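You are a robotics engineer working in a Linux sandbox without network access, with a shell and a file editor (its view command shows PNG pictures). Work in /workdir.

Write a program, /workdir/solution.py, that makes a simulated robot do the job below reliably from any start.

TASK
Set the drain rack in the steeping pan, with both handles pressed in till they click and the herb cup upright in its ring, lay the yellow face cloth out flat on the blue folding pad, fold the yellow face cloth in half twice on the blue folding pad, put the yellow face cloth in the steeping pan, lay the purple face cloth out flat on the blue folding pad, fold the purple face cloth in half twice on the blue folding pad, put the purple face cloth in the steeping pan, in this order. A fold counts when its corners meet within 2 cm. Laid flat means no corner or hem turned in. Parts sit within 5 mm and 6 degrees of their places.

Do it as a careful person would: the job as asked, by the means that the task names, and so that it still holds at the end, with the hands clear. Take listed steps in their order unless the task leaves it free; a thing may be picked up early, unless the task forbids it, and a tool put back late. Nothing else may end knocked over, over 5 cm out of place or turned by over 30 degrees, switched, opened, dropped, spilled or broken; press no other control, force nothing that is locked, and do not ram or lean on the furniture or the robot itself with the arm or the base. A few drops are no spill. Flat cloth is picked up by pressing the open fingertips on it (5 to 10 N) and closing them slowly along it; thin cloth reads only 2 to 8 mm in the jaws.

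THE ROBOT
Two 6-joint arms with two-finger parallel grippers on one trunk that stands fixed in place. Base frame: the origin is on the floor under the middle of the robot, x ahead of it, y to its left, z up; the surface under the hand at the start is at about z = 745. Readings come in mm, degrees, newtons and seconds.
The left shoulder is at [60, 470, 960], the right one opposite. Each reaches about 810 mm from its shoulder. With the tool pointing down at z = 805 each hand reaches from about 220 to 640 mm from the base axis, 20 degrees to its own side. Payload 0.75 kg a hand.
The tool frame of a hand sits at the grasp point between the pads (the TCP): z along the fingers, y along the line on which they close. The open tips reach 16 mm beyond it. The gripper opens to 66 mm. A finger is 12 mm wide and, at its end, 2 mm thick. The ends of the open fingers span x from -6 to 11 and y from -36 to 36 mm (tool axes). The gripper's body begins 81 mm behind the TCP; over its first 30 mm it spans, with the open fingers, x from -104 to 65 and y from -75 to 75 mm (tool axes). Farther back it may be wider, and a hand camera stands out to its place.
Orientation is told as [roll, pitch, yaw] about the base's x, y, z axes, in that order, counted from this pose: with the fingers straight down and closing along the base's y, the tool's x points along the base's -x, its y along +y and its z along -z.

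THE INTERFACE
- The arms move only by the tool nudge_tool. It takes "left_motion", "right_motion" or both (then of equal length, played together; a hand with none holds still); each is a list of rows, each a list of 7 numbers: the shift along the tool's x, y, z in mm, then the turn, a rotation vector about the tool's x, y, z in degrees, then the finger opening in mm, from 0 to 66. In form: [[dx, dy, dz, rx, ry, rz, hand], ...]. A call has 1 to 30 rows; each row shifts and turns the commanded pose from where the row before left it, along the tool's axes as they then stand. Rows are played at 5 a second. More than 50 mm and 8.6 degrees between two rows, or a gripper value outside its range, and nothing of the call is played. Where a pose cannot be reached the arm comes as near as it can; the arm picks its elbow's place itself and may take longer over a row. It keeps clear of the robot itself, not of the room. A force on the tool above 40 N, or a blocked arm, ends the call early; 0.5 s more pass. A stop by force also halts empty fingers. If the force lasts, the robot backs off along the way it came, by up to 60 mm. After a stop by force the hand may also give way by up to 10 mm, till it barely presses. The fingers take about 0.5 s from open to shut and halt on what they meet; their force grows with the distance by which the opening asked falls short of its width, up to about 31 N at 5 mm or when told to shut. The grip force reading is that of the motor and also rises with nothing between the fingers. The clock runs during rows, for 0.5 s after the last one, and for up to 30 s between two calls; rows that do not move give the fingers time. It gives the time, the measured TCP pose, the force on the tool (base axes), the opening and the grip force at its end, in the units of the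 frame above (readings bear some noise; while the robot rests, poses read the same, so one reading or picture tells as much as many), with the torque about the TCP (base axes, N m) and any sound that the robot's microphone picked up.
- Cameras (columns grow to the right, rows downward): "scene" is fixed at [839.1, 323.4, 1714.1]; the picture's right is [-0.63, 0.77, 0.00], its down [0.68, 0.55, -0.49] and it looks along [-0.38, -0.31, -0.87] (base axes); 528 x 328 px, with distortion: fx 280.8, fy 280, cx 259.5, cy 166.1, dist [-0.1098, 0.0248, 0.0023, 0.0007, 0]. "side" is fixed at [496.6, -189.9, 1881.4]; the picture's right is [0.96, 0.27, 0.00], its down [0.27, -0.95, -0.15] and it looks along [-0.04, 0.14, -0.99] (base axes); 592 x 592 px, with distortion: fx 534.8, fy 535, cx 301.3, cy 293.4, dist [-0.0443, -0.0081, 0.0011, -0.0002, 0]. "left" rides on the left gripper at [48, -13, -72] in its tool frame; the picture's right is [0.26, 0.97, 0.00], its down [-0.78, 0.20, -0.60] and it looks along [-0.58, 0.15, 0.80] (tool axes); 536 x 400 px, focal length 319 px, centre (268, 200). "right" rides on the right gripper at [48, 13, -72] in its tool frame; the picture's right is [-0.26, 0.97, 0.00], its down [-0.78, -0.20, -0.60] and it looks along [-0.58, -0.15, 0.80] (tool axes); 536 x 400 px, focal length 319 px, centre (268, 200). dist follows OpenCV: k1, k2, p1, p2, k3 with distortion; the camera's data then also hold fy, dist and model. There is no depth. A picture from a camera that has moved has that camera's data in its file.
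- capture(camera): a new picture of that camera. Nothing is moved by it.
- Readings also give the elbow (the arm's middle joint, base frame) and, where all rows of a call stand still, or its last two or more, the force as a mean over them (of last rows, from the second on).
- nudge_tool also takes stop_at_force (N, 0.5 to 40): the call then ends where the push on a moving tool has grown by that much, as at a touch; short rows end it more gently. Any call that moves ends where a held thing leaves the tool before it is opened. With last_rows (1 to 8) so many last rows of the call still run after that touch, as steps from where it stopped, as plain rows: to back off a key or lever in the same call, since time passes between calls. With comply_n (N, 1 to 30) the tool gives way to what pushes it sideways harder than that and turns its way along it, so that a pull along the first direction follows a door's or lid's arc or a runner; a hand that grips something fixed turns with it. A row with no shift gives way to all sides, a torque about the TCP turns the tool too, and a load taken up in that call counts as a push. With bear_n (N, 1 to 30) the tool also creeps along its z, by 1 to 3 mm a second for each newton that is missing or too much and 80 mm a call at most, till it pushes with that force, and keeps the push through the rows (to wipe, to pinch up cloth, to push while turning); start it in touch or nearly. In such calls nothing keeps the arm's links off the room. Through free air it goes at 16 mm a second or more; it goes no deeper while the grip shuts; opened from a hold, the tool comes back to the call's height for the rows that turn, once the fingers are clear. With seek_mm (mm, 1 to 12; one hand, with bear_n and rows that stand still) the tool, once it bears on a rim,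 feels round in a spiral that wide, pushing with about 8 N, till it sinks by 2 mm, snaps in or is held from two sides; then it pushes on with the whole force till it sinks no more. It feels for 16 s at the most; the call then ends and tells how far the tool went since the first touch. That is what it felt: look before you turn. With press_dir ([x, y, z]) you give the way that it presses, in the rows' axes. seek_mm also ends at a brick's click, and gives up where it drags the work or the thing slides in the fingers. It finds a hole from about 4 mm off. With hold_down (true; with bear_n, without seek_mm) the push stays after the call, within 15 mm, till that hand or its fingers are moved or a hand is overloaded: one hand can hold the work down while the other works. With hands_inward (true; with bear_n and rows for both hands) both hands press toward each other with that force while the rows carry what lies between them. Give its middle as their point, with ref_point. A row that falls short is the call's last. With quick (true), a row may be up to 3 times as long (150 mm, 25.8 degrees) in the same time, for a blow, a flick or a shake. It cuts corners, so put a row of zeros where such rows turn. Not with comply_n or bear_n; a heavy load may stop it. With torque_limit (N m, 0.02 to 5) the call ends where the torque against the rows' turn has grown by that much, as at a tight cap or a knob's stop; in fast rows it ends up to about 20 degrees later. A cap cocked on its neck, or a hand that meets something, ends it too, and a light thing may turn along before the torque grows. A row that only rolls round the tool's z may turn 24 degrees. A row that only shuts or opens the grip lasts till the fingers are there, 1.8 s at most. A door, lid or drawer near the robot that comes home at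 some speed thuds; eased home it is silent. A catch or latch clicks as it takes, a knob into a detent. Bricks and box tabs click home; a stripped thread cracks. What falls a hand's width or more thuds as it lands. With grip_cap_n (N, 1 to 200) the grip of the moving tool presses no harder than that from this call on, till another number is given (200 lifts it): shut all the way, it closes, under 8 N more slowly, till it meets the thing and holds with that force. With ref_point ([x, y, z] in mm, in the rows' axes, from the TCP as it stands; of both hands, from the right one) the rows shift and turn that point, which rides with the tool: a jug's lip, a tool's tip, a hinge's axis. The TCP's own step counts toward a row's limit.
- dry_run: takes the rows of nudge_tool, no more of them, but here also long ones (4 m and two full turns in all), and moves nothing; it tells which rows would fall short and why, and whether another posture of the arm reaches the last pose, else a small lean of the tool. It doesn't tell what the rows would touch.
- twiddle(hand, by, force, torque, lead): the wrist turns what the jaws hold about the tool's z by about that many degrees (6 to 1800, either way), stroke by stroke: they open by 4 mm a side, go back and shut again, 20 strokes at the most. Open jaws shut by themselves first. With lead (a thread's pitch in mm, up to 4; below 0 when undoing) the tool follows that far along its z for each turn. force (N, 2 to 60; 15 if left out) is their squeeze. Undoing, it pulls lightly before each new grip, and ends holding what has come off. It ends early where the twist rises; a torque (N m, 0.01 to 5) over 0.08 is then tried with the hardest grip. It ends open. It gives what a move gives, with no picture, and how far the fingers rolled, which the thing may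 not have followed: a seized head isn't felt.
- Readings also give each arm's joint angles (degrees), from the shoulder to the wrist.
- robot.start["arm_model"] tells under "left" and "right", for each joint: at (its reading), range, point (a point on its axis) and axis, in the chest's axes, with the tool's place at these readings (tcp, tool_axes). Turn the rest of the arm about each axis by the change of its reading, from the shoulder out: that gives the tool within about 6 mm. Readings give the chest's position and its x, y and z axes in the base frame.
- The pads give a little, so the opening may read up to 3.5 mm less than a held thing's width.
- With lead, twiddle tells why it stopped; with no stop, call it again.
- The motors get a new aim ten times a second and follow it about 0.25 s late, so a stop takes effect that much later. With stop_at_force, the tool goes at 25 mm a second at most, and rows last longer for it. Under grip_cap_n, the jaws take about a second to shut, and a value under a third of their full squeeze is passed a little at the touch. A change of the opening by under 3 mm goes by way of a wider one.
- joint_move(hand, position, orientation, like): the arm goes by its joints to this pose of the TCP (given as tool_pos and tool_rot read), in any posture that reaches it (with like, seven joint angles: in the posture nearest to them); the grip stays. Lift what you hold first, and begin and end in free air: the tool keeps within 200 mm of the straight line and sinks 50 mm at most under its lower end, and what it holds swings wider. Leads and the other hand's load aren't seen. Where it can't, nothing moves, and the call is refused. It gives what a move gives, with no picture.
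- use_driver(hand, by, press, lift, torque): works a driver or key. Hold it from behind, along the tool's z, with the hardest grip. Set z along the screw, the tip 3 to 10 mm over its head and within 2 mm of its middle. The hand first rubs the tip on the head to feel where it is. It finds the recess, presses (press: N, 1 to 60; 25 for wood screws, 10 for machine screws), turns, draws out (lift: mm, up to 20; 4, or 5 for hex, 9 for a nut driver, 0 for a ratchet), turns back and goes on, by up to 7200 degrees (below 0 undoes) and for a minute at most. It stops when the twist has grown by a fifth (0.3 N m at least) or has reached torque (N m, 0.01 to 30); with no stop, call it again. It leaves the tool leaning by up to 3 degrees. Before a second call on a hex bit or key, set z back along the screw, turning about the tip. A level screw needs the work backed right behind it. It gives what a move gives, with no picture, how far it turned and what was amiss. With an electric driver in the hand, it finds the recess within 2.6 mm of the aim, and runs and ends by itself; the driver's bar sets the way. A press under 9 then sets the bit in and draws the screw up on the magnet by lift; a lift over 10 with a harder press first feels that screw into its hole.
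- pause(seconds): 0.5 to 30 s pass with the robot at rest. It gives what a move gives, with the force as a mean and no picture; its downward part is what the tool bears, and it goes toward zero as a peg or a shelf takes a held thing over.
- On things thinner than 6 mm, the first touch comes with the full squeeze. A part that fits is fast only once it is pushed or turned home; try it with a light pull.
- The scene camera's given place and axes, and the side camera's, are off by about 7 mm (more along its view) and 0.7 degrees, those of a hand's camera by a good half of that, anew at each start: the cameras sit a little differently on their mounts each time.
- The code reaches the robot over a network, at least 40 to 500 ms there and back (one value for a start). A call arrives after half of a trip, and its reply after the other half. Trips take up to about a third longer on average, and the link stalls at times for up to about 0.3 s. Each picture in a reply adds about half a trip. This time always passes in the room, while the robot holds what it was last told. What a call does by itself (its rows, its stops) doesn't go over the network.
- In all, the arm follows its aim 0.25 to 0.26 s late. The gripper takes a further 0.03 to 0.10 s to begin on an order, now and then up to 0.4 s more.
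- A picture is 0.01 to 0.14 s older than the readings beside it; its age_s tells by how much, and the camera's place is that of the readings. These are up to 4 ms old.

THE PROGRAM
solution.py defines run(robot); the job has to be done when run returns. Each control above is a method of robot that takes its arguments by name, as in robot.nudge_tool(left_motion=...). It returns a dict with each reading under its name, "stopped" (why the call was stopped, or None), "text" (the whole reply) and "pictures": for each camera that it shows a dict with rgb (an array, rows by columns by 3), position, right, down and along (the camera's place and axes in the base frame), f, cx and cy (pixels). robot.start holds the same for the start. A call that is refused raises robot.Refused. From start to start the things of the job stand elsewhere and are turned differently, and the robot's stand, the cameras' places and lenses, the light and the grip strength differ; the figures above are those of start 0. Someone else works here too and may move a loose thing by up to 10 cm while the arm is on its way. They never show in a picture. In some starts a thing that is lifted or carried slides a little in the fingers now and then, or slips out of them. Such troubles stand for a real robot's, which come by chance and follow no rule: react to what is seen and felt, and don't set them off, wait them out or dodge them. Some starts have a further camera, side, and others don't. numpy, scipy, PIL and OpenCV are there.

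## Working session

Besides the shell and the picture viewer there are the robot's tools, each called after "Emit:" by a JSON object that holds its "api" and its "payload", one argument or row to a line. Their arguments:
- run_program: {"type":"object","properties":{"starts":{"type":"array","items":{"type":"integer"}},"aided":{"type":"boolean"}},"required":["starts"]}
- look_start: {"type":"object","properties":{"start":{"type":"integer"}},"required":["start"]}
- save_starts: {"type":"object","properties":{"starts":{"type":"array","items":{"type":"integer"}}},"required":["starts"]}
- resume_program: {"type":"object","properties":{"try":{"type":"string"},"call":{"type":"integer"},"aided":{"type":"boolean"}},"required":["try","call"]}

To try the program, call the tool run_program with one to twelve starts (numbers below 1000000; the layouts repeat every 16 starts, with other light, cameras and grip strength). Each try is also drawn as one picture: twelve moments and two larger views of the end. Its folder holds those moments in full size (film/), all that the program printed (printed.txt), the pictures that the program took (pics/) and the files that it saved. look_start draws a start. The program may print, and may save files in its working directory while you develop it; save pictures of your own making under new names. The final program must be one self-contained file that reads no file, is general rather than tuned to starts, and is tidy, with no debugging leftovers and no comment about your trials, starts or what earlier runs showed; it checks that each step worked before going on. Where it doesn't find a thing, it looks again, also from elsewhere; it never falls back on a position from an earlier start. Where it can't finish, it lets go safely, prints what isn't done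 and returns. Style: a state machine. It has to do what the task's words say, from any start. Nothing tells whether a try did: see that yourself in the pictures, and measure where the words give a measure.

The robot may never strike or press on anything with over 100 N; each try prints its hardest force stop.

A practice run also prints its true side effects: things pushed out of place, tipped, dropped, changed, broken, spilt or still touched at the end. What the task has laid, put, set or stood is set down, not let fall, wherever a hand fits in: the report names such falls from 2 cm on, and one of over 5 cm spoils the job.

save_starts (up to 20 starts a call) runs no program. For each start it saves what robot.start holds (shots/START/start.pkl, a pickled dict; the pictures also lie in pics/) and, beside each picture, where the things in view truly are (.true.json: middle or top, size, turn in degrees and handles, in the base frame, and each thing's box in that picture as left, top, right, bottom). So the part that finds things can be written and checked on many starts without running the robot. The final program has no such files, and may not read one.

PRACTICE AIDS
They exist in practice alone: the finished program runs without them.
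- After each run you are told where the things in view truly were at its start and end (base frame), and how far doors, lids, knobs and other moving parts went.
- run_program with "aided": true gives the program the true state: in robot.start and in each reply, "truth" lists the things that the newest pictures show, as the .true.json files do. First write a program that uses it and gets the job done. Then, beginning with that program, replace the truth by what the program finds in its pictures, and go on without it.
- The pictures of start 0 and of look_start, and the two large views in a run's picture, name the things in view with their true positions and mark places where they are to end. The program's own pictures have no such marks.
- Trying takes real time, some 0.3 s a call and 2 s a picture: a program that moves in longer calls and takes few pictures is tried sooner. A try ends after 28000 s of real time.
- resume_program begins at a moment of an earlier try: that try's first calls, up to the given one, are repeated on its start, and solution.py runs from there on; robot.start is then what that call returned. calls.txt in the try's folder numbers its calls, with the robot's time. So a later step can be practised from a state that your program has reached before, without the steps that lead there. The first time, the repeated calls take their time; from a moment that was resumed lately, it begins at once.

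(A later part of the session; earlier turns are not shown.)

```bash
cd /workdir && cat src/75_cloth.py
```

```text
# ---------------------------------------------------------------- pinching and carrying a cloth

LAYER, FLAP, FOLD_FLAP = 6.0, 26.0, 10.0
HEM_SHIFT, SECOND_BEND = vec(0.0, -11.0), 22.5
AFTER_FOLD, AFTER_STROKE = vec(0, 0, 1, 1), vec(0, 0.65, 0.8, 1)
STRAIGHT_UP = (np.zeros(3), 0)


def at_tips(point, R):
    return Pose(point - R @ TIP_MIDDLE, R)


def holding(hand, point, azimuth, lean=10.0):
    """The shut fingertips at a point, leant away from the shoulder by at least so much and as far as reach asks."""
    twist = wrap(azimuth - bearing(point - hand.shoulder))
    lean = min(lean, 0.28 * (norm((point - hand.shoulder)[:2]) - 200))
    steepest = min(38 + 0.4 * max(point[2] - PAD_Z - 10, 0), 68)
    while True:
        pose = at_tips(point, hand.aim(point, lean, 0, twist))
        if hand.stretch(pose) < LONGEST - 20 or lean >= steepest:
            return pose
        lean += 2


def laying(point, azimuth, way, roll, lean=10.0):
    """The shut fingertips at a point, pointing back against a level way by roll degrees."""
    return at_tips(point, turn(np.cross(UP, way) * roll) @ tilted(azimuth, lean))


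def turnover(start, end, rise):
    """Points over which a hem is turned; they end in a shallow glide, which keeps the upper layer taut."""
    span = end - level(start, end[2])
    return [end - span * (1 - share) + UP * rise * height
            for share, height in ((0.08, 0.6), (0.25, 1), (0.45, 1), (0.68, 0.5), (0.85, 0.17), (1, 0))]


def holds(hand):
    return hand.asked < 1 and hand.opening > 0.7


def widest(points):
    """The greatest level distance between two of the points."""
    return max(norm((a - b)[:2]) for a, b in itertools.combinations(points, 2))


def pressing_way(hand, pose):
    """Where a soft arm has to aim, for each mm of press, to push straight down."""
    return -UP - 0.7 * unit((pose.p - hand.shoulder) * (1, 1, 0))


def easiest_lean(hand, pose_for):
    """The cost and the pose of the lean that strains the arm least."""
    options = []
    for lean in range(-20, 39, 4):
        pose = pose_for(lean)
        strain = hand.stretch(pose) - LONGEST
        options.append((0.25 * abs(lean - 12) + 0.5 * max(strain + 40, 0) + 20 * max(strain + 4, 0), lean, pose))
    return min(options, key=lambda option: option[0])


class Pinch:
    """A way to take up cloth: the outer fingertip stands at a point, the inner one a span farther in and raised by a roll.

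    With an advance, the outer fingertip slides that far in under the hems before the fingers shut."""

    def __init__(self, hand, point, inward, span, roll, press, advance=0.0):
        across = np.cross(inward, UP)
        self.hand, self.inward, self.span, self.press, self.advance = hand, inward, span, press, advance
        self.azimuth = bearing(across * np.sign(across @ (point - hand.shoulder)))
        outer_tip = vec(FINGER_TIP[0], -np.sign(heading(self.azimuth + 90) @ inward) * span / 2, FINGER_TIP[2])

        def pose_for(lean):
            R = turn(across * roll) @ tilted(self.azimuth, lean)
            return Pose(point - R @ outer_tip, R)

        self.cost, self.lean, self.pose = easiest_lean(hand, pose_for)
        self.spot = self.pose.apply(TIP_MIDDLE)


class CornerPinch(Pinch):
    """A pinch beside a corner, with the outer fingertip so far inside the outline; below zero it stands beyond the hem."""

    def __init__(self, hand, patch, corner, azimuth, span, inside, z):
        over_hem = inside < 0
        across, inward = heading(azimuth), heading(azimuth + 90)
        inward = -inward * np.sign(inward @ corner.outward)
        spots = patch.cells[np.linalg.norm(patch.cells - corner.point, axis=1) < 66 + inside]
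        outer, inner = (np.array([patch.depth(spots + side * span / 2 * inward + edge * across) for edge in (-5, 5)]) for side in (-1, 1))
        if over_hem:
            footing = np.minimum(inner.min(0), 10) - np.abs(outer.max(0) - inside)
        else:
            footing = np.minimum(np.minimum(inner, outer).min(0), inside)
        best = np.argmax(2 * footing - np.linalg.norm(spots - corner.point, axis=1))
        super().__init__(hand, level(spots[best], z) - span / 2 * inward, inward, span, 5 * over_hem, 6.0)
        self.corner, self.over_hem = corner, over_hem
        self.anchor = self.spot if over_hem else self.spot + inward * span / 2
        self.tab = FLAP if over_hem else (self.anchor - corner.point) @ inward


class Laundry:
    """Lays a cloth out, folds it and puts it in the pan."""

    def __init__(self, body, pad, colour, shelf, posts):
        self.body, self.pad, self.colour, self.shelf, self.posts = body, pad, colour, shelf, posts
        self.place, self.patch, self.pictures, self.hung, self.layered = None, None, {}, 0.0, False
        self.hangs, self.misses, self.best, self.idle, self.dice = 0, 0, 0.0, 0, np.random.default_rng(0)
        self.dropped = pad.p

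    def ground(self, point):
        """The height of what the cloth lies on."""
        if np.all(np.abs(self.shelf.inverse().apply(point)[:2]) < RIM_INNER):
            return self.shelf.p[2]
        return PAD_Z if np.all(np.abs(self.pad.inverse().apply(point)[:2]) < PAD_HALF) else TABLE_Z

    def rough_place(self):
        patch = Patch([self.body.look(name) for name in self.body.fixed[-1:]], self.colour, 765)
        return patch.middle if patch.found else None

    def inspect(self, distance=480.0):
        """Look from above until the cloth's whole outline has been seen."""
        body, pictures = self.body, []
        target = self.rough_place() if self.place is None else self.place
        for attempt in range(4):
            if target is None:
                break
            near = [hand for hand in body.hands if norm((target - hand.shoulder)[:2]) < 800]
            ways = {hand: [parked(hand)] for hand in body.hands}
            for hand in near:
                lean = np.clip((norm((target - hand.shoulder)[:2]) - 520) / 7, -28, 14)
                point = level(target, PAD_Z) + vec(0, hand.sign * (480 - distance) / 2, 0)
                ways[hand] = [hand.viewpoint(point, distance - 80 * (len(near) == 1), lean, 0, (0, 25, -25, 0)[attempt])]
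            body.travel(ways, speed=220, spin=38, opening=OPEN)
            self.pictures = {hand: body.look(hand) for hand in near}
            pictures += self.pictures.values()
            patch = Patch(pictures, self.colour)
            if attempt == 0 and self.patch is not None:
                self.check_fingers(patch)
            if patch.found and (len(patch.unseen) < 6 or attempt == 3):
                self.patch, self.place = patch, patch.middle
                return patch
            target = (patch.middle + patch.unseen.mean(0)) / 2 if patch.found else self.rough_place()
        self.place = None
        raise Setback(f"the {self.colour} cloth was not seen")

    def check_fingers(self, patch):
        """Cloth that shows at a fingertip, and moves in the picture when the finger does, has stayed on it."""
        for hand, picture in self.pictures.items():
            before = colour_field(picture, self.colour)
            tips = picture.project(picture.tool.apply(FINGER_TIP * [[1, -1, 1], [1, 1, 1]]))
            beside = (tips[:, None] + circle(np.zeros(3), 16)[:, :2]).reshape(-1, 2)
            lying = (patch.depth(picture.at_height(beside, CLOTH_Z)) > 0) & (len(self.pictures) > 1 and patch.area > 16000)
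            if ((sample(before, beside) > 0.3) & ~lying).sum() < 4:
                continue
            self.body.grip([hand], 20, 0.8)
            after = colour_field(self.body.look(hand), self.colour)
            if (before * after < -0.3).sum() > 1200:
                self.pull_free(hand)
                raise Setback(f"the {self.colour} cloth stayed on a fingertip")

    def pull_free(self, hand):
        """Trail the cloth over the pad, hold it down with the other hand, and draw this one away."""
        body, other, azimuth = self.body, self.body.other(hand), -hand.sign * 90
        start, pin, end = (vec(410, hand.sign * y, PAD_Z + z) for y, z in ((-110, 270), (-45, 10), (140, 20)))
        body.travel({hand: [holding(hand, vec(380, hand.sign * 100, PAD_Z + 370), azimuth, 35)], other: [parked(other)]})
        body.go(hand, holding(hand, start, azimuth, 35), holding(hand, end, azimuth, 30), speed=130)
        pressing = holding(other, pin, -azimuth, 25)
        body.go(other, pressing.shifted(UP * 70), pressing, speed=120, opening=30, free=False)
        self.bear_down({other: pressing}, {other: 9})
        body.go(hand, hand.pose.shifted(vec(0, hand.sign * 150, 90)), speed=70, free=False)
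        body.go(other, other.pose.shifted(UP * 90), speed=120)
        self.place, self.hung = pin, 0.0

    def allows(self, plan):
        return plan.cost < 200 and plan.hand.margin(plan.pose) > 0 and clearance(plan.pose.shifted(UP * 12), plan.span, np.add(self.posts, (0, 0, 12, 0))) > -3

    def pinches(self, hand, corner, liking):
        """The pinches that a hand can make at a corner, the best first; after misses, of the other kind and turned otherwise."""
        outward, plans = bearing(corner.point - hand.shoulder), []
        if norm((corner.point - hand.shoulder)[:2]) > 740:
            return []
        span, inside = min(44 + 4 * self.misses, 56), 18 if self.layered else (-6, 5)[self.misses % 2]
        for twist in range(-85, 86, 10):
            plan = CornerPinch(hand, self.patch, corner, outward + twist, span, inside, max(self.ground(corner.point), PAD_Z))
            plan.cost += liking(plan.azimuth) + 0.05 * abs(twist) + self.dice.uniform(0, 8 * self.misses)
            plans.append(plan)
        return sorted(filter(self.allows, plans), key=lambda plan: plan.cost)

    def pinch_pair(self, left, right):
        """Pinches at two corners for both hands at once, closing across the line between them; None if there are none."""
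        toward = bearing(right.point - left.point)
        plans = [self.pinches(hand, corner, lambda azimuth: 0.5 * abs(wrap(azimuth - wish)))[:8]
                 for hand, corner, wish in zip(self.body.hands, (left, right), (toward, toward + 180))]
        for pair in sorted(itertools.product(*plans), key=lambda pair: pair[0].cost + pair[1].cost):
            if self.body.gap({plan.hand: plan.pose for plan in pair}) > 20:
                return pair
        return None

    def bear_down(self, aims, presses):
        """Go down until each hand stays behind its aim by its press, in mm."""
        downs = {hand: pressing_way(hand, aim) for hand, aim in aims.items()}
        lacks = presses
        for _ in range(3):
            aims = {hand: aims[hand].shifted(lack * downs[hand]) for hand, lack in lacks.items()}
            if not aims or self.body.travel({hand: [aim] for hand, aim in aims.items()}, speed=40, free=False, ease=False):
                break
            lacks = {hand: presses[hand] - (hand.pose.p[2] - aim.p[2]) for hand, aim in aims.items()}
            lacks = {hand: lack for hand, lack in lacks.items() if lack > 2.5}

    def pinch(self, *plans):
        """Press the open fingertips down, shut them slowly, and lift a little."""
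        body = self.body
        high = 16 if self.patch.area < 0.45 * SIDE ** 2 and isinstance(plans[0], CornerPinch) else 6
        ways = {hand: [parked(hand)] * 2 for hand in body.hands}
        ways.update({plan.hand: [plan.pose.shifted(UP * 70), plan.pose.shifted(UP * (high + 14))] for plan in plans})
        for plan in plans:
            plan.hand.asked = plan.span
        body.travel(ways, speed=200, spin=38)
        body.travel({plan.hand: [plan.pose.shifted(UP * high)] for plan in plans}, speed=60, free=False)
        aims = {}
        for plan in plans:
            off = plan.hand.tips - plan.spot
            top = max(min(self.ground(plan.spot) - PAD_Z, 0), off[2] - high - 3)
            aims[plan.hand] = plan.pose.shifted(UP * top - off * (0.5, 0.5, 0) * (top <= 0))
        for share in (1.0, 0.7, 0.4):
            self.bear_down(aims, {plan.hand: plan.press * share for plan in plans})
            self.pressed = {plan.hand: (plan.hand.tips - plan.spot, plan.hand.force) for plan in plans}
            slides = {plan.hand: [plan.hand.goal.shifted(plan.inward * plan.advance)] for plan in plans if plan.advance > 1 and share == 1}
            if slides:
                body.travel(slides, speed=25, free=False, ease=False)
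            steps = [*np.linspace(1, 0, round(max(hand.asked for hand in aims) / 5.5) + 2)[1:], 0, 0]
            if not body.play({hand: [hand.row_to(hand.command.shifted(-0.1 * UP), width) for width in np.multiply(steps, hand.asked)] for hand in aims}, grip_cap_n=self.cap):
                break
            for hand in aims:
                hand.asked, aims[hand] = hand.opening, hand.pose
        else:
            body.grip(aims, 0, 1.0)
        self.shut_at = {hand: hand.tips for hand in aims}
        body.travel({hand: [hand.pose.shifted(UP * 22)] for hand in aims}, speed=70, free=False, ease=False)
        self.misses = 0 if all(map(holds, aims)) else self.misses + 1
        if self.misses:
            raise Setback("the pinch caught no cloth")
        self.layered = False

    def carry(self, ways, **options):
        """Move with the cloth; a stop that leaves it in the fingers is tried once more."""
        if self.body.travel(ways, **options) and all(map(holds, ways)):
            ahead = min(int(np.argmin([norm(pose.p - hand.pose.p) for pose in way])) for hand, way in ways.items())
            self.body.travel({hand: way[ahead:] for hand, way in ways.items()}, **dict(options, speed=70, spin=20))
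        if not all(map(holds, ways)):
            raise Setback("the cloth slipped out of the fingers")

    def let_go(self, exits, width=58.0):
        """Open the hands and rise. An exit tells the level way to leave by, and which finger stays: 1 the rear one, -1 the front one."""
        rows, widths = {}, np.linspace(0, width, 5)[1:]
        for hand, (way, still) in exits.items():
            closing = hand.pose.R[:, 1] * np.sign(hand.pose.R[:, 1] @ way) * still
            poses = [hand.pose.shifted(closing * max(each - hand.opening, 0) / 2 + UP * 0.2 * step) for step, each in enumerate(widths)]
            poses += [poses[-1].shifted(way * share + UP * rise) for share, rise in ((0.33, 3), (0.67, 7), (1, 14), (1.1, 40), (1.1, 70), (1.1, 100))]
            commands = hand.commands([hand.within_reach(pose) for pose in poses], False)
            rows[hand] = [hand.row_to(command, each) for command, each in zip(commands, [*widths, *[width] * 6])]
        if self.body.play(rows):
            self.body.grip(exits, width, 0.4)
            self.body.travel({hand: [hand.pose.shifted(UP * 90)] for hand in exits}, speed=130, ease=False)

    def recover(self):
        """After a setback: lower whatever is still held, and let go."""
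        held = {hand: level(hand.tips, PAD_Z + 25) for hand in self.body.hands if holds(hand)}
        ways = {hand: [holding(hand, point, bearing(point - hand.shoulder))] for hand, point in held.items() if hand.tips[2] > point[2] + 15}
< truncated lines 271-376 >
... move toward a flat cloth: a spread while spreads make headway, else a hang."""
        share = self.patch.area / SIDE ** 2
        if not self.misses:
            self.idle = 0 if share > self.best + (0.04 if share < 0.8 else 0.01) else self.idle + 1
            self.best = max(self.best, share)
        ready = self.hung > 1.08 * SIDE or (share > 0.44 and self.idle < 3 + 2 * (share > 0.8) and (self.hangs or self.layered or share > 0.6))
        pair = self.choose_pair() if ready and self.misses < 4 else None
        if pair:
            self.spread(pair)
        else:
            self.best = 0.0
            self.hang()

    # ---- folding it

    def set_down(self, ways, exits):
        self.carry(ways, speed=90, spin=30, free=False)
        self.body.settle({hand: way[-1] for hand, way in ways.items()}, 1.5, 2)
        self.let_go(exits)

    def hem_pinch(self, hand, corner, along, inward):
        """A pinch over a straight hem beside its corner, as square to the hem as reach allows."""
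        plans = []
        for skew, roll in itertools.product(range(0, 41, 5), (12.0, 5.0)):
            way = math.cos(math.radians(skew)) * inward + math.sin(math.radians(skew)) * along
            gap, span = 6 + 0.1 * skew, 44 + 0.45 * skew
            plan = Pinch(hand, level(corner, PAD_Z) + (16 - 0.2 * skew) * along - gap * way, way, span, roll * 44 / span, 5.5)
            plan.cost += 0.6 * skew - 2 * roll
            plan.skew, plan.roll = skew, roll
            plans.append(plan)
        best = min(filter(self.allows, plans), key=lambda plan: plan.cost, default=None)
        if best is None:
            raise Setback("the far corners are out of reach")
        return best

    def from_above(self, corners):
        """Pictures taken straight over corners, each given with the ways inward from it."""
        R = tilted(0, -13)
        self.body.travel({hand: [Pose(corner + 10 * axes.sum(0) + UP * 200 - R @ hand.mount.p, R)]
                          for hand, (corner, axes) in corners.items()}, speed=220, spin=38, opening=OPEN)
        return {hand: self.body.look(hand) for hand in corners}

    def ends(self):
        """For each end of the first fold: the hand there, its upper and its lower corner, and the ways inward."""
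        return (self.body.left, 2, 3, self.axes * [[1], [-1]]), (self.body.right, 1, 0, self.axes)

    def learn_corners(self):
        """Note where the corners of the flat cloth lie, and the pattern beside them."""
        body, flat = self.body, np.array([corner.point for corner in self.patch.quad()])
        leftward = unit(flat[3] + flat[2] - flat[0] - flat[1])
        self.corners, self.axes = flat, np.array([np.cross(leftward, UP), leftward])
        pictures = list(self.pictures.values())
        near = self.from_above({hand: (flat[lower], axes) for hand, _, lower, axes in self.ends()})
        body.travel({hand: [hand.viewpoint(flat[upper] + 30 * (axes[1] - axes[0]), 270, 10)]
                     for hand, upper, _, axes in self.ends()}, speed=220, spin=38)
        pictures += [*near.values(), *map(body.look, body.hands)]
        self.swatches = {k: Swatch(pictures, self.colour, flat[k], np.array([unit(flat[j] - flat[k]) for j in (k ^ 1, 3 - k)]))
                         for k in (1, 2, 3)}
        for hand, _, lower, axes in self.ends():
            seen = outline_corner(near[hand], self.colour, flat[lower], axes)
            if seen is not None and norm(seen - flat[lower]) < 10:
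                self.corners[lower] = seen

    def fold_once(self):
        """Lay the far hem on the near one, a little toward the right: the second fold takes that up again."""
        self.learn_corners()
        flat, (away, leftward) = self.corners, self.axes
        plans = [self.hem_pinch(hand, flat[upper], axes[1], -away) for hand, upper, _, axes in self.ends()]
        self.pinch(*plans)
        ways, aside = {}, (flat[0] + flat[3] - flat[1] - flat[2]) @ leftward / 2 + HEM_SHIFT[1]
        for plan, (hand, _, lower, axes) in zip(plans, self.ends()):
            shut = self.shut_at[hand]
            end = shut + away * ((flat[lower] - shut) @ away + FOLD_FLAP + 5) + leftward * (aside + hand.sign)
            points = turnover(shut, level(end, PAD_Z + 21), 60)
            azimuths = bearing(axes[1]) + wrap(plan.azimuth - bearing(axes[1])) * vec(1, 0.6, 0.2, 0, 0, 0)
            ways[hand] = [holding(hand, point, azimuth, 20) for point, azimuth in zip(points, azimuths)]
        self.set_down(ways, {hand: STRAIGHT_UP for hand in ways})
        self.place = (flat[0] + flat[3]) / 2 + away * SIDE / 4

    k_press, k_inset, k_open, cap = 3.0, vec(32, 32), 18.0, 200

    def stroke(self, strokes, layers):
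        """Slide the upper cloth under the lightly pressed fingertips. A stroke is a corner, the ways inward from it, and a shift."""
        body, poses = self.body, {}
        for hand, (corner, axes, _) in strokes.items():
            point = level(corner + self.k_inset @ axes, PAD_Z + layers * LAYER)
            poses[hand] = holding(hand, point, bearing(point - hand.shoulder), 0)
        ways = {hand: [poses[hand].shifted(UP * rise) for rise in (70, 14)] if hand in poses else [parked(hand)] for hand in body.hands}
        body.travel(ways, speed=190, spin=38, opening=self.k_open)
        self.bear_down(poses, dict.fromkeys(poses, self.k_press))
        self.stroked = {hand: [(hand.tips, hand.force)] for hand in poses}
        ends = {hand: hand.pose.shifted(shift + 2 * unit(shift)) for hand, (*_, shift) in strokes.items()}
        aims = {hand: end.shifted(self.k_press * pressing_way(hand, end)) for hand, end in ends.items()}
        for _ in range(3):
            if not aims or body.travel({hand: [aim] for hand, aim in aims.items()}, speed=30, free=False, ease=False):
                break
            [self.stroked[hand].append((hand.tips, hand.force)) for hand in aims]
            lacks = {hand: level(ends[hand].p - hand.pose.p, 0) for hand in aims}
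            aims = {hand: aims[hand].shifted(lack) for hand, lack in lacks.items() if norm(lack) > 2.5}
        body.travel({hand: [hand.pose.shifted(UP * rise) for rise in (12, 60)] for hand in poses}, speed=80, free=False, ease=False)

    def see_pair(self, pictures, upper, lower, axes):
        """Place an upper corner by its pattern, and the one under it by the outline, or where that is hidden, as it lay before."""
        gaps, cost = np.arange(-50.0, 51)[:, None], 0
        for picture in pictures:
            found = self.swatches[upper].find([picture], self.corners[upper], axes)
            if found is None:
                continue
            self.corners[upper], outline = found, outline_corner(picture, self.colour, found, axes)
            if outline is not None:
                hidden = axes @ (picture.pose.p - found) * (found[2] - CLOTH_Z) / (picture.pose.p[2] - CLOTH_Z)
                cost += np.log1p(((axes @ (found - outline) - np.maximum(gaps - hidden, 0)) / 4) ** 2)
        cost += np.log1p(((axes @ (self.corners[upper] - self.corners[lower]) - gaps) / 4) ** 2)
        self.corners[lower] = level(self.corners[upper] - gaps[cost.argmin(0), 0] @ axes, CLOTH_Z)

    def first_gaps(self):
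        """How far the left and the right upper corner lie off the lower ones, away and leftward; None if they do not show."""
        for _, upper, lower, axes in self.ends():
            found = self.swatches[upper].find(self.pictures.values(), level(self.corners[lower], CLOTH_Z + 11), axes)
            if found is None:
                return None
            self.corners[upper] = found
        above = self.from_above({hand: (self.corners[upper], axes) for hand, upper, _, axes in self.ends()})
        for hand, *pair in self.ends():
            self.see_pair([self.pictures.get(hand, above[hand]), above[hand]], *pair)
        return np.array([self.axes @ (self.corners[upper] - self.corners[lower]) for _, upper, lower, _ in self.ends()])

    def even_hem(self, errors):
        """Stroke the upper corners of the first fold back by their errors."""
        self.stroke({hand: (self.corners[upper], axes, -error @ self.axes)
                     for (hand, upper, _, axes), error in zip(self.ends(), errors)}, 2)

    def edge_point(self, a, b, share):
        """The point of the outline at a share of the way from one corner to the next, and the way inward from there."""
        along = unit(b.point - a.point)
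        inward, point = np.cross(UP, along), a.point + share * (b.point - a.point)
        offsets = self.patch.rim - point
        beside = (np.abs(offsets @ along) < 8) & (np.abs(offsets @ inward) < 40)
        return level(point + inward * (offsets[beside] @ inward).min(initial=20), PAD_Z), inward

    f_span, f_roll, f_press, f_advance = 54.0, 32.0, 5.0, 0.0

    def fold_twice(self):
        """Draw the strip to where the left hand reaches all of it, and lay its left end on the right one."""
        body, hand, quad = self.body, self.body.left, self.patch.quad()
        point, inward = self.edge_point(quad[2], quad[3], 0.55)
        plan = Pinch(hand, point - 4 * inward, inward, self.f_span, self.f_roll, self.f_press, self.f_advance)
        self.pinch(plan)
        if hand.opening < 2.9:
            raise Setback("the pinch caught one layer only")
        corners, shut, (away, leftward) = self.corners, self.shut_at[hand], self.axes
        beside = away @ (shut - corners[3])
        inner = self.axes @ (corners[2] - corners[3]) * (1, -1) - (0, SECOND_BEND)
        draw = leftward * np.clip(-85 - corners[1][1], 0, 130)
        self.carry({hand: [at_tips(shut + draw + UP * 24, plan.pose.R)]}, speed=70, free=False)
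        corners += draw
        picture = self.from_above({body.right: (corners[1], self.axes)})[body.right]
        found = self.swatches[1].find([picture], corners[1], self.axes)
        if found is not None:
            corners[:2] += found - corners[1]
            self.see_pair([picture], 1, 0, self.axes)
        body.go(body.right, parked(body.right), speed=220, spin=38)
        corners[0] -= leftward * self.f_creep
        corners[3] = level(corners[:2].mean(0) - inner / 2 @ self.axes, CLOTH_Z + 3 * LAYER)
        corners[2] = corners[3] + inner @ self.axes
        end = level(corners[3] + away * (beside - 2) + leftward * self.f_flap, PAD_Z + 32)
        poses = []
        for point in turnover(shut + draw, end, 55):
            options = [laying(point, bearing(away), -leftward, -roll, 20) for roll in range(10, 57, 2)]
            poses.append(next((pose for pose in options if hand.stretch(pose) < LONGEST - 12), options[-1]))
        self.set_down({hand: poses}, {hand: (-leftward, 1)})
        self.place, self.shares = corners[1] + (away + leftward) * SIDE / 4, AFTER_FOLD

    f_creep, f_flap = 5.0, 11.0

    def second_gap(self):
        """The greatest distance between the four corners. The hidden ones follow the top one by shares, and fill the outline."""
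        hand, corners, axes = self.body.right, self.corners, self.axes
        top = self.swatches[3].find(self.pictures.values(), corners[3], axes)
        if top is None:
            return math.inf
        picture = self.from_above({hand: (top - 6 * axes.sum(0), axes)})[hand]
        found = self.swatches[3].find([picture], top, axes)
        corners += self.shares[:, None] * ((top if found is None else found) - corners[3])
        outline = outline_corner(picture, self.colour, corners[3] - UP * LAYER, axes)
        if outline is not None:
            for axis in axes:
                inside = (corners - outline) @ axis
                shifts = np.maximum(-inside[:3], 0)
                shifts[inside[:3].argmin()] -= max(inside.min() - 2, 0)
                corners[:3] += shifts[:, None] * axis
        return widest(corners)

    def best_stroke(self):
        """The shift of the top corner that brings all four closest together, and their greatest distance then."""
        shifts = [vec(x, y) @ self.axes for x in range(-16, 17, 2) for y in range(-20, 21, 2)]
        gaps = [widest(self.corners + AFTER_STROKE[:, None] * shift) for shift in shifts]
        best = np.argmin(gaps + 0.1 * np.linalg.norm(shifts, axis=1))
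        return shifts[best], gaps[best]

    def even_corners(self, shift):
        self.shares = AFTER_STROKE
        self.stroke({self.body.right: (self.corners[3], self.axes, shift)}, 4)

    # ---- putting it in the pan

    st_roll, st_press, st_short, st_high, st_still, st_lay = 24.0, 3.5, 8.0, 20.0, 0.0, 24.0

    def scoop(self):
        """Slide a finger under all four hems of the open end, and lift that end."""
        hand, quad = self.body.right, self.patch.quad()
        point, inward = self.edge_point(quad[0], quad[1], 0.25)
        start = point - 5 * inward
        advance = np.clip((self.corners[0] - start) @ inward - self.st_short, 0, 22)
        self.shares = AFTER_STROKE
        plan = Pinch(hand, start, inward, OPEN, self.st_roll, self.st_press, advance)
        self.pinch(plan)
        self.carry({hand: [at_tips(self.shut_at[hand] + 12 * inward + UP * 60, plan.pose.R)]}, speed=70)
        return plan

    def stow(self):
        """Take the folded cloth by its open end and lay it on the rack."""
        hand, plan = self.body.right, self.scoop()
        shut, inward, middle = self.shut_at[hand], plan.inward, np.mean([corner.point for corner in self.patch.quad()], 0)
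        swing = turn(UP * wrap(bearing(self.shelf.R[:, 0]) - plan.azimuth, 90))
        floor, way = self.shelf.p, swing @ inward
        last = floor + swing @ level(shut - middle, 0) + way * 8 + UP * self.st_high
        drop, high = SIDE / 2 - 15, PAD_Z + SIDE / 2 + 110
        first, R = level(last + way * 105, floor[2]), plan.pose.R
        lying = turn(np.cross(inward, UP) * (self.st_lay - self.st_roll)) @ R
        self.carry({hand: [at_tips(level(shut + inward * 25, PAD_Z + drop), R), at_tips(level(shut + inward * 35, high), R),
                           at_tips(level(first, high), swing @ R), at_tips(first + UP * (drop + 15), swing @ R)]}, speed=110)
        self.carry({hand: [at_tips(level(last + way * 45, floor[2] + 0.6 * drop), swing @ R), at_tips(last, swing @ lying)]},
                   speed=70, free=False)
        self.let_go({hand: (-20 * self.st_still * way, self.st_still)}, 62)
        self.corners = (self.corners - level(shut, PAD_Z)) @ swing.T + level(last, floor[2])
        self.place, self.axes = floor, self.axes @ swing.T

    def lies_in_pan(self):
        """True if the cloth lies on the rack, and no corner of it stands out."""
        patch = Patch(self.pictures.values(), self.colour, self.shelf.p[2] + 2 * LAYER)
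        if not patch.found:
            return False
        rim = self.shelf.inverse().apply(patch.rim)[:, :2]
        return np.all(np.abs(rim) < RIM_INNER + 4) and max(cv2.minAreaRect(rim.astype(np.float32))[1]) < SIDE / 2 + 19
```

```bash
cd /workdir && cat src/80_job.py && cat exp/c10.py && cat exp/hook.py && cat exp/ch.py
```

```text
# ---------------------------------------------------------------- the job

class State(enum.Enum):
    """The name of the method that does a step, and how often it may be taken for the rack or for one cloth."""

    CALIBRATE = "calibrate", 4
    SURVEY = "survey", 12
    FIT_HANDLE = "fit_handle", 9
    SET_RACK = "set_rack", 6
    FIT_CUP = "fit_cup", 8
    FIND_PAD = "find_pad", 5
    LAY_OUT = "lay_out", 90
    FOLD_ONCE = "fold_once", 12
    EVEN_HEM = "even_hem", 50
    FOLD_TWICE = "fold_twice", 14
    EVEN_CORNERS = "even_corners", 40
    STOW = "stow", 8
    CHECK_CLOTH = "check_cloth", 12
    DONE = "done", 0


ASSEMBLING = (State.SURVEY, State.FIT_HANDLE, State.SET_RACK, State.FIT_CUP)
AFTER_SETBACK = {State.FOLD_ONCE: State.LAY_OUT, State.FOLD_TWICE: State.EVEN_HEM, State.STOW: State.EVEN_CORNERS}
ELSEWHERE = (vec(0, 0), vec(30, 45), vec(-25, -45), vec(50, -20))


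class Job:
    """The state machine: each step checks the one before it, and names the next."""

    def __init__(self, robot):
        self.body, self.refused = Body(robot), robot.Refused
        self.assembly, self.laundry, self.pad = None, None, None
        self.colours, self.visits, self.strokes = ["yellow", "purple"], collections.Counter(), 0

    def run(self):
        state = State.CALIBRATE
        while self.visits[state] < state.value[1]:
            self.visits[state] += 1
            try:
                state = self.step(state)
            except self.refused as refusal:
                print(f"{state.name}: {refusal}")
        self.park()
        for item in self.undone():
            print("Not done:", item)

    def step(self, state):
        try:
            return getattr(self, state.value[0])()
        except Setback as setback:
            print(f"{state.name}: {setback}")
            return self.recover(state)

    def recover(self, state):
        if state in ASSEMBLING:
            self.assembly.let_go()
            return State.SURVEY
        if self.laundry is not None:
            self.laundry.recover()
        return AFTER_SETBACK.get(state, state)

    def park(self):
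        self.body.travel({hand: [hand.pose.shifted(UP * max(900 - hand.pose.p[2], 0)), parked(hand)] for hand in self.body.hands},
                         speed=200, spin=36, opening=OPEN)

    def undone(self):
        assembly = self.assembly
        parts = (("pressing in both handles", assembly and all(assembly.seated)), ("setting the rack in the pan", assembly and assembly.in_pan),
                 ("standing the herb cup in its ring", assembly and assembly.cup_in))
        return [name for name, done in parts if not done] + [f"folding the {colour} cloth and putting it in the pan" for colour in self.colours]

    def elsewhere(self, state):
        return level(ELSEWHERE[(self.visits[state] - 1) % len(ELSEWHERE)], 0)

    def pad_place(self):
        """The pad's middle as a fixed camera shows it, or else as the hands' cameras do."""
        for source in (*self.body.fixed, *self.body.hands):
            place = rough_pad(self.body.look(source))
            if place is not None:
                return place
        raise Setback("the folding pad was not seen")

    # ---- the rack

    def calibrate(self):
        """Learn where the hands truly are, from views of the rack's holes."""
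        body, sights = self.body, []
        for hand in body.hands:
            body.reset(hand, parked(hand))
        rack = Pose(self.pad_place() + 2 * self.elsewhere(State.CALIBRATE), np.eye(3))
        for hand in (body.right, body.left):
            seen, rack = gather_sights(body, hand, rack)
            body.go(hand, parked(hand), speed=200, spin=36)
            if len(seen) < 4:
                raise Setback("the rack was not seen from enough sides")
            sights += seen
        if not calibrate(body.hands, sights):
            raise Setback("the views of the rack do not agree")
        self.assembly = Assembly(body, sights[-1][1].pose @ sights[-1][2])
        for _, picture, _ in sights:
            self.assembly.see_rack(picture)
        return State.SURVEY

    def next_part(self):
        assembly = self.assembly
        if any(assembly.seated) and not assembly.in_pan:
            return State.SET_RACK
        if not all(assembly.seated):
            return State.FIT_HANDLE
        return State.FIND_PAD if assembly.cup_in else State.FIT_CUP

    def survey(self):
        self.assembly.survey(self.elsewhere(State.SURVEY)[:2])
        return self.next_part()

    def fit_handle(self):
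        self.assembly.fit_handle()
        return self.next_part()

    def set_rack(self):
        self.assembly.set_rack()
        return self.next_part()

    def fit_cup(self):
        self.assembly.fit_cup()
        return self.next_part()

    # ---- the cloths

    def find_pad(self):
        body = self.body
        for hand in body.hands:
            body.reset(hand, parked(hand))
        place = self.pad_place() + self.elsewhere(State.FIND_PAD)
        body.travel({hand: [hand.viewpoint(place, 520, 12)] for hand in body.hands}, speed=220, spin=38, opening=OPEN)
        self.pad = find_pad([body.look(hand) for hand in body.hands])
        if self.pad is None:
            raise Setback("the pad's outline did not show whole")
        return self.next_cloth()

    def next_cloth(self):
        if not self.colours:
            return State.DONE
        rack, below = self.assembly.rack, 0 if self.laundry is None else 4 * LAYER
        shelf = Pose(level(rack.p, PAD_Z + PLATE_Z + below), rack.R)
        self.laundry = Laundry(self.body, self.pad, self.colours[0], shelf, self.assembly.posts())
        self.visits.clear()
        return State.LAY_OUT

    def start_over(self, why):
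        print(f"The {self.laundry.colour} cloth is opened again: {why}")
        self.laundry.start_over()
        return State.LAY_OUT

    def lay_out(self):
        self.laundry.inspect()
        if self.laundry.laid_out():
            return State.FOLD_ONCE
        self.laundry.work_open()
        return State.LAY_OUT

    def fold_once(self):
        self.laundry.fold_once()
        self.strokes = 0
        return State.EVEN_HEM

    def even_hem(self):
        self.laundry.inspect(350)
        gaps = self.laundry.first_gaps()
        if gaps is None or np.abs(gaps).max() > 45:
            return self.start_over("the first fold failed")
        if np.abs(gaps - HEM_SHIFT).max() < 5.5 + self.strokes:
            return State.FOLD_TWICE
        if self.strokes == 5:
            return self.start_over("the corners of the first fold do not meet")
        self.strokes += 1
        self.laundry.even_hem(gaps - HEM_SHIFT)
        return State.EVEN_HEM

    def fold_twice(self):
        self.laundry.fold_twice()
        self.strokes = 0
        return State.EVEN_CORNERS

    def even_corners(self):
        self.laundry.inspect(350)
        gap = self.laundry.second_gap()
        shift, hoped = self.laundry.best_stroke()
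        if 14 < gap < 45 and hoped < gap - 2 and self.strokes < 3:
            self.strokes += 1
            self.laundry.even_corners(shift)
            return State.EVEN_CORNERS
        if gap > min(16.5 + 0.5 * self.visits[State.FOLD_TWICE], 20):
            return self.start_over("the corners of the second fold do not meet")
        return State.STOW

    def stow(self):
        self.laundry.stow()
        return State.CHECK_CLOTH

    def check_cloth(self):
        self.laundry.inspect(400)
        if not self.laundry.lies_in_pan():
            return self.start_over("it does not lie folded in the pan")
        self.colours.pop(0)
        return self.next_cloth()


def run(robot):
    Job(robot).run()
DICE=np.random.default_rng(start_no() if 'start' in os.getcwd() else 0)
pick=lambda c:c[DICE.integers(len(c))]
Laundry.cap=(200,12)[DICE.integers(2) if 'start' not in os.getcwd() else start_no()%2]
def variant(W):
    v=dict(st_roll=pick((22,27)),st_press=pick((3.5,6)),st_short=pick((10,4)),st_still=pick((0,.4))); v['st_lay']=v['st_roll']-pick((0,10))
    v['f_span'],v['f_roll'],v['f_press'],v['f_advance'],v['f_flap']=pick(((54,32,5,0,11),(54,32,5,6,14),(54,32,7,3,13),(66,24,5,0,14)))
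    v['cap']=W.cap; W.__dict__.update(v); return v
def tc(W):
    t=tcloth(W.body,K[W.colour])
    return None if t is None or getattr(W,'ix',None) is None else np.array(t['own_corners'])[W.ix]-W.off
def note(W,kind,**k):
    c=tc(W); REC[-1].setdefault('ev',[]).append(dict(kind=kind,n=W.body.robot.n,true=c,est=W.corners.copy(),axes=W.axes,**k)); rec()
    if c is not None: say('  N',kind,'err',(W.corners-c)[:,:2].round().astype(int),'true',(c-c[0])[1:,:2].round().astype(int),'wide',int(widest(c)),int(widest(W.corners)))
def after(name,f):
    g=getattr(Laundry,name)
    def h(W,*a):
        r=g(W,*a); f(W,r,*a); return r
    setattr(Laundry,name,h)
after('learn_corners',lambda W,r:note(W,'flat'))
after('first_gaps',lambda W,r:note(W,'hem',r=r))
after('second_gap',lambda W,r:note(W,'stack',r=r))
after('see_pair',lambda W,r,*a:note(W,'mid') if W.body.tag=='fold_twice' else 0)
_stroke=Laundry.stroke
def stroke2(W,S,layers):
    v=dict(k_press=3,k_inset=vec(32,32)) if layers==2 else dict(k_press=pick((1.5,3.5)),k_inset=vec(*pick(((32,32),(70,30),(108,30),(70,75)))))
    W.__dict__.update(v); W.stroked={}
    try: _stroke(W,S,layers)
    finally:
        for h,L in W.stroked.items(): say('  K',h.side[0],v,'want',S[h][2][:2],'z',L[0][0][2]-PAD_Z,*[x for p,F in L for x in((p-L[0][0]).round(),F.round())])
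        REC[-1].setdefault('ev',[]).append(dict(kind='stroke',layers=layers,v=v,**{h.side[0]:dict(want=S[h][2],path=L) for h,L in W.stroked.items()})); rec()
Laundry.stroke=stroke2
def scooped(W,plan):
    h=W.body.right; W.body.look(h,'lifted'); note(W,'scoop',shut=W.shut_at[h],jaw=h.opening,adv=plan.advance,spot=plan.spot,inward=plan.inward,v=(W.st_roll,W.st_press,W.st_short,W.st_still),tips=h.tips)
after('scoop',scooped)
def trial(W):
    h=W.body.right; W.body.tag='trial'; old=W.st_short,W.st_press; W.st_short,W.st_press=pick(((40,2.5),(40,2.5),(0,3.5)))
    try:
        if W.st_short==40:
            ep=W.edge_point; W.edge_point=lambda *a:(lambda p,i:(p-7*i,i))(*ep(*a))
        plan=W.scoop()
    finally: W.st_short,W.st_press=old; W.__dict__.pop('edge_point',None)
    W.carry({h:[at_tips(W.shut_at[h]+UP*9,plan.pose.R)]},speed=60,free=False); W.let_go({h:(-20*W.st_still*plan.inward,W.st_still)},62)
def even_corners(J):
    W=J.laundry; W.inspect(350); gap=W.second_gap(); c=tc(W)
    if c is None or widest(c)>50: return J.start_over('fold 2 failed')
    W.corners=c.copy(); W.corners[3,2]=CLOTH_Z+3*LAYER
    e=level(c[2]+c[3]-c[0]-c[1],0)/2; J.strokes+=1
    if J.strokes<=2 and (J.strokes==1 or widest(c)>15):
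        if np.abs(e).max()<6: e=e+level(DICE.uniform(-8,8,2),0)
        W.even_corners(-e); return State.EVEN_CORNERS
    if J.strokes<10 and W.colour=='yellow':
        J.strokes=10; trial(W); return State.EVEN_CORNERS
    return State.STOW
def check_cloth(J):
    W=J.laundry; W.inspect(400); ok=W.lies_in_pan(); W.shares=np.ones(4)
    note(W,'pan0',ok=ok); W.corners[3,2]=W.shelf.p[2]+3.5*LAYER; W.second_gap(); say('  PAN',ok)
    J.colours.pop(0); return J.next_cloth()
Job.even_corners,Job.check_cloth=even_corners,check_cloth
LIMIT=2500

import pickle, time, json, os, sys
_LOG=open('dev.log','w',buffering=1)
def say(*a):
    _LOG.write(' '.join(str(np.round(x,1).tolist() if isinstance(x,(np.ndarray,float,np.floating)) else x) for x in a)+'\n')
class Spy:
    def __init__(self,robot):
        self._r=robot; self.start=robot.start; self.Refused=robot.Refused; self.n=0; self.last=robot.start; self.t0=time.time()
    def __getattr__(self,name):
        def f(**kw):
            r=getattr(self._r,name)(**kw); self.n+=1
            if 'clock' in r: self.last=r
            self.truth=r.get('truth',getattr(self,'truth',None))
            extra=[l for l in r['text'].split('\n') if l!=r.get('stopped') and not l.startswith(('left_','right_','chest','clock','right joints','left joints','taken','stops so far'))]
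            if extra or r.get('stopped'): say('   #',self.n,name,r.get('clock'),r.get('stopped'),extra)
            return r
        return f
_look=Body.look; _np=[0]
def _look2(self,source,tag=''):
    p=_look(self,source); _np[0]+=1; p.n=self.robot.n
    os.makedirs('P',exist_ok=True)
    d=dict(rgb=cv2.imencode('.png',p.rgb)[1],p=p.pose.p,R=p.pose.R,K=p.K,dist=p.dist,cam=source if isinstance(source,str) else source.side,tag=tag or getattr(self,'tag',''),truth=self.robot.truth,balls=p.balls,
           hands={h.side:dict(p=h.pose.p,R=h.pose.R,rp=h.reading.p,rR=h.reading.R,opening=h.opening,errors=h.errors,mp=h.mount.p,mR=h.mount.R) for h in self.hands},clock=self.robot.last['clock'],real=time.time()-self.robot.t0)
    pickle.dump(d,open('P/%04d.pkl'%self.robot.n,'wb'))
    return p
Body.look=_look2
def things(b,name): return [t for t in (b.robot.truth or b.robot.start['truth']) if t['name']==name]
def show(b,h,tag=''):
    say(f'[{b.robot.n}] t={b.robot.last["clock"]} real={time.time()-b.robot.t0:.0f}',tag,h.side,'pos',h.pose.p,'err',h.pose.p-h.goal.p,'F',h.force,'open',h.opening,'ff',b.robot.last[h.side+'_finger_force'])
def full_calib(b):
    for h in b.hands: b.reset(h,parked(h))
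    rack=Pose(rough_pad(b.look('scene')),np.eye(3)); S=[]
    for h in (b.right,b.left):
        s,rack=gather_sights(b,h,rack); S+=s; b.go(h,parked(h),speed=200,spin=36)
    t=time.time(); ok=calibrate(b.hands,S); rack=S[-1][1].pose@S[-1][2]; say('calib',ok,len(S),time.time()-t,rack.p,rotvec(rack.R))
    rel=np.array([[ring_relief(p,p.pose@r),ring_relief(p,p.pose@r@HALF_TURN)] for _,p,r in S]); say((rel*100).round().T)
    for h in b.hands: say(h.errors)
    b.sights=S
    return rack if np.nanmedian(rel[:,0])>np.nanmedian(rel[:,1]) else rack@HALF_TURN
def cloth(b,k):
    return sorted(things(b,'face cloth'),key=lambda t:t['centre'][0])[k]
def tip_pose(point,R): return Pose(point-R@TIP_MIDDLE,R)
def brief(b,names=('drain rack','lifting handle','herb cup','steeping pan')):
    say('   T',' | '.join(f"{t['name'][:6]} {[int(x) for x in t['centre']]} y{t['yaw']:.0f} t{t['tilt']}" for t in (b.robot.truth or []) if t['name'] in names))
def traced(cls,*names):
    for n in names:
        def mk(f,n):
            def g(self,*a,**k):
                b=getattr(self,'body',self); old=getattr(b,'tag',''); b.tag=n; say(f'> {n} [{b.robot.n}] t={b.robot.last["clock"]} real={time.time()-b.robot.t0:.0f}')
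                try: return f(self,*a,**k)
                except Setback as e: say('SETBACK',n,e); raise
                finally: b.tag=old
            return g
        setattr(cls,n,mk(getattr(cls,n),n))
def logged(name,fmt=lambda r:r):
    f=globals()[name]
    def g(*a,**k):
        r=f(*a,**k); x=fmt(r); say('   ',name,*(x if isinstance(x,tuple) else (x,))); return r
    globals()[name]=g
def assemble(b,rack):
    A=Assembly(b,rack)
    for _,p,r in b.sights: A.see_rack(p)
    fresh=False; bad=0
    for k in range(10):
        try:
            if not fresh: A.survey(); fresh=True; say(*A.knobs,A.cup,A.pan.p)
            if not any(A.seated): A.fit_handle()
            elif not A.in_pan: A.set_rack(); say('rack',A.rack.p,rotvec(A.rack.R),'pan',A.pan.p,rotvec(A.pan.R))
            elif not all(A.seated): A.fit_handle()
            else: A.fit_cup(); break
        except Setback as e:
            fresh=False; A.let_go(); bad+=1
            if bad>2: break
    return A
def start_no(): return int(os.getcwd().split('start')[-1])
def tcloth(b,k,cam=None):
    """truth of yellow (0) / purple (1)"""
    if cam: b.look(cam,'truth')
    T=things(b,'face cloth')
    if not hasattr(b,'home'): b.home=[np.array(t['centre']) for t in b.robot.start['truth'] if t['name']=='face cloth']
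    if len(T)==2:
        b.home=[np.array(t['centre']) for t in T]; return T[k]
    T=[t for t in T if norm(np.array(t['centre'])-b.home[1-k])>3]
    return T[0] if T else None
def tsay(b,k,cam=None,tag=''):
    t=tcloth(b,k,cam)
    if t is None: say('  C none'); return None
    c=np.array(t['own_corners'])
    say('  C',tag,c.astype(int).tolist(),'sides',np.linalg.norm(c-np.roll(c,-1,0),axis=1).astype(int).tolist(),'open',str(t['lies_open']),'top',t['top_z'])
    return c

def resumed(robot,run):
    """Body for a resumed try: calibration from the earlier run's last picture"""
    import glob
    n=start_no(); s=pickle.load(open(f'/workdir/shots/{n}/start.pkl','rb'))
    now=robot.start; spy=Spy(robot); spy.start=dict(s,truth=pickle.load(open(sorted(glob.glob(f'/workdir/runs/{run}_start{n}/P/*.pkl'))[0],'rb'))['truth'])
    b=Body(spy); spy.last=now
    e=pickle.load(open(sorted(glob.glob(f'/workdir/runs/{run}_start{n}/P/*.pkl'))[-1],'rb'))
    r=robot.pause(seconds=0.5); spy.last=r
    for h in b.hands:
        h.errors=e['hands'][h.side]['errors']; h.take(r); h.command=h.reading; h.asked=OPEN if h.opening>20 else 0; h.goal=h.pose
    return b

def gap(b):
    A,B=b.left.balls(),b.right.balls()
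    return float((np.linalg.norm(A[:,None,:3]-B[None,:,:3],axis=2)-A[:,None,3]-B[None,:,3]).min())
def quiet_assembly(robot):
    traced(Assembly,'survey','fit_handle','set_rack','fit_cup')
    f=Part.in_hand
    def g(self,P,held):
        r=f(self,P,held)
        if r is not held: d=held.inverse()@r; say('   slid',d.p,rotvec(d.R))
        return r
    Part.in_hand=g
    b=Body(Spy(robot)); rack=full_calib(b); A=assemble(b,rack); A.view(A.pan.p); brief(b)
    for h in b.hands: b.reset(h,parked(h))
    say('ASSEMBLED',b.robot.n)
    return b,A
import traceback
K={'yellow':0,'purple':1}
REC=[{}]
def rec(**k):
    REC[-1].update(k); pickle.dump(REC,open('rec.pkl','wb'))
def truth(W,tag,cam=None):
    b=W.body
    if cam: b.look(cam,tag)
    c=tsay(b,K[W.colour],None,tag); rec(**{tag:c,tag+'_n':b.robot.n}); return c
traced(Laundry,'hang','spread','fold_once','fold_twice','stow','recover','pull_free','stroke')
traced(Assembly,'survey','fit_handle','set_rack','fit_cup')
_ih=Part.in_hand
def _ih2(self,P,held):
    r=_ih(self,P,held)
    if r is not held: d=held.inverse()@r; say('   slid',d.p,rotvec(d.R))
    return r
Part.in_hand=_ih2
_lr=locate_rack
def locate_rack(picture,height,expected=None,trust=5.0):
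    r=_lr(picture,height,expected,trust)
    if r is not None and expected is not None and racks_apart(r,expected).max()>6: say('   rack off',picture.n,racks_apart(r,expected),trust)
    return r
_pinch=Laundry.pinch
def pinch2(self,*plans):
    b=self.body; self.pressed={}
    try: _pinch(self,*plans)
    finally:
        for p in plans:
            h=p.hand
            if h in self.pressed:
                say('  P',h.side[0],*(('corner',p.corner.point[:2].astype(int),int(p.corner.angle),'neat',int(10*p.corner.neatness),'hem',int(p.over_hem),'rel',int(wrap(p.azimuth+90-bearing(p.corner.outward),180)),'tab',int(p.tab)) if isinstance(p,CornerPinch) else ('scoop','skew',getattr(p,'skew',0),'roll',getattr(p,'roll',0))),'spot',p.spot[:2],'az',int(p.azimuth),'span',int(p.span),'lean',p.lean,'off',self.pressed[h][0],'F',self.pressed[h][1].round(),'shut',self.shut_at[h]-p.spot,'jaw',h.opening)
                if b.tag in('fold_once','fold_twice','stow'): rec(**{b.tag+'_P'+h.side[0]:dict(adv=p.advance,skew=getattr(p,'skew',0),roll=getattr(p,'roll',0),shut=self.shut_at[h],spot=p.spot,jaw=h.opening,F=self.pressed[h][1],off=self.pressed[h][0])})
        if b.tag=='stow': truth(self,b.tag+'_pinched',plans[0].hand)
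Laundry.pinch=pinch2
_lg=Laundry.let_go
def lg2(self,hands,*a):
    b=self.body
    if b.tag in('fold_once','fold_twice','stow','spread'):
        for h in hands:
            tilt=int(np.degrees(np.arccos(-h.pose.R[2,2])))
            say('  E',h.side[0],h.tips,'err',h.pose.p-h.goal.p,'F',h.force.round(),'way',int(norm(hands[h][0])),'tilt',tilt,h.opening)
            if b.tag!='spread': rec(**{b.tag+'_E'+h.side[0]:dict(tips=h.tips,err=h.pose.p-h.goal.p,tilt=tilt,jaw=h.opening)})
        if b.tag in('stow','fold_twice'): truth(self,b.tag+'_held',h)
    _lg(self,hands,*a)
Laundry.let_go=lg2
_find=Swatch.find
def find2(self,P,g,ax):
    r=_find(self,P,g,ax); say('  SW',round(self.score,2),r) if self.score<.4 else 0; REC[-1].setdefault('sw',[]).append((self.score,r,g))
    return r
Swatch.find=find2
CUR=[None]
_insp=Laundry.inspect
def insp2(W,*a):
    CUR[0]=W; b=W.body; p=_insp(W,*a); q=p.quad()
    say(f'I [{b.robot.n}]',b.tag or '-','area',int(100*p.area/SIDE**2),'flat',p.lies_flat(),'unseen',len(p.unseen),q and [c.point[:2].astype(int).tolist() for c in q],q and [int(10*c.neatness) for c in q]); tsay(b,K[W.colour])
    t=tcloth(b,K[W.colour]); W.true=t and np.array(t['own_corners'])
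    REC[-1].setdefault('looks',[]).append(dict(state=b.state,n=[x.n for x in W.pictures.values()],true=W.true,quad=q and np.array([c.point for c in q]),area=p.area/SIDE**2,t=t)); rec()
    return p
Laundry.inspect=insp2
_step=Job.step
def step2(J,state):
    b=J.body; b.state=b.tag=state.name
    if state is State.FOLD_ONCE:
        W=J.laundry; last=REC[-1]['looks'][-1]; c=W.true
        if c is not None:
            far=np.argsort(-c[:,0])[:2]; near=np.argsort(c[:,0])[:2]
            W.ix=[near[np.argmin(c[near,1])],far[np.argmin(c[far,1])],far[np.argmax(c[far,1])],near[np.argmax(c[near,1])]]
            W.off=np.append(np.median((c[W.ix]-last['quad'])[:,:2],0),0)
        REC.append(dict(colour=W.colour,start=start_no(),pad=W.pad.p,ix=getattr(W,'ix',None),off=getattr(W,'off',None),looks=[last],moves=J.visits[State.LAY_OUT],shelf=W.shelf.p,v=variant(W))); say('== cloth',W.colour,REC[-1]['v'])
    if state is State.FIND_PAD: brief(b); say('ASSEMBLED',b.robot.n)
    if state in(State.STOW,State.CHECK_CLOTH): rec(**{'other_'+state.name:np.array((tcloth(b,1-K[J.laundry.colour],b.fixed[-1]) or {}).get('own_corners',0))})
    if time.time()-b.robot.t0>LIMIT: say('TIME UP'); return State.DONE
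    try: r=_step(J,state)
    except Exception: say(traceback.format_exc()[-600:]); r=J.recover(state)
    if r is not state: say('STATE',r.name,b.robot.n)
    return r
Job.step=step2
LIMIT=2400
def variant(W): return {}
def print(*a): say('PRINT',*a)
def run(robot):
    J=Job(Spy(robot)); J.run(); J.body.look(J.body.fixed[-1],'end'); brief(J.body); say('END',J.body.robot.last['clock'])
```

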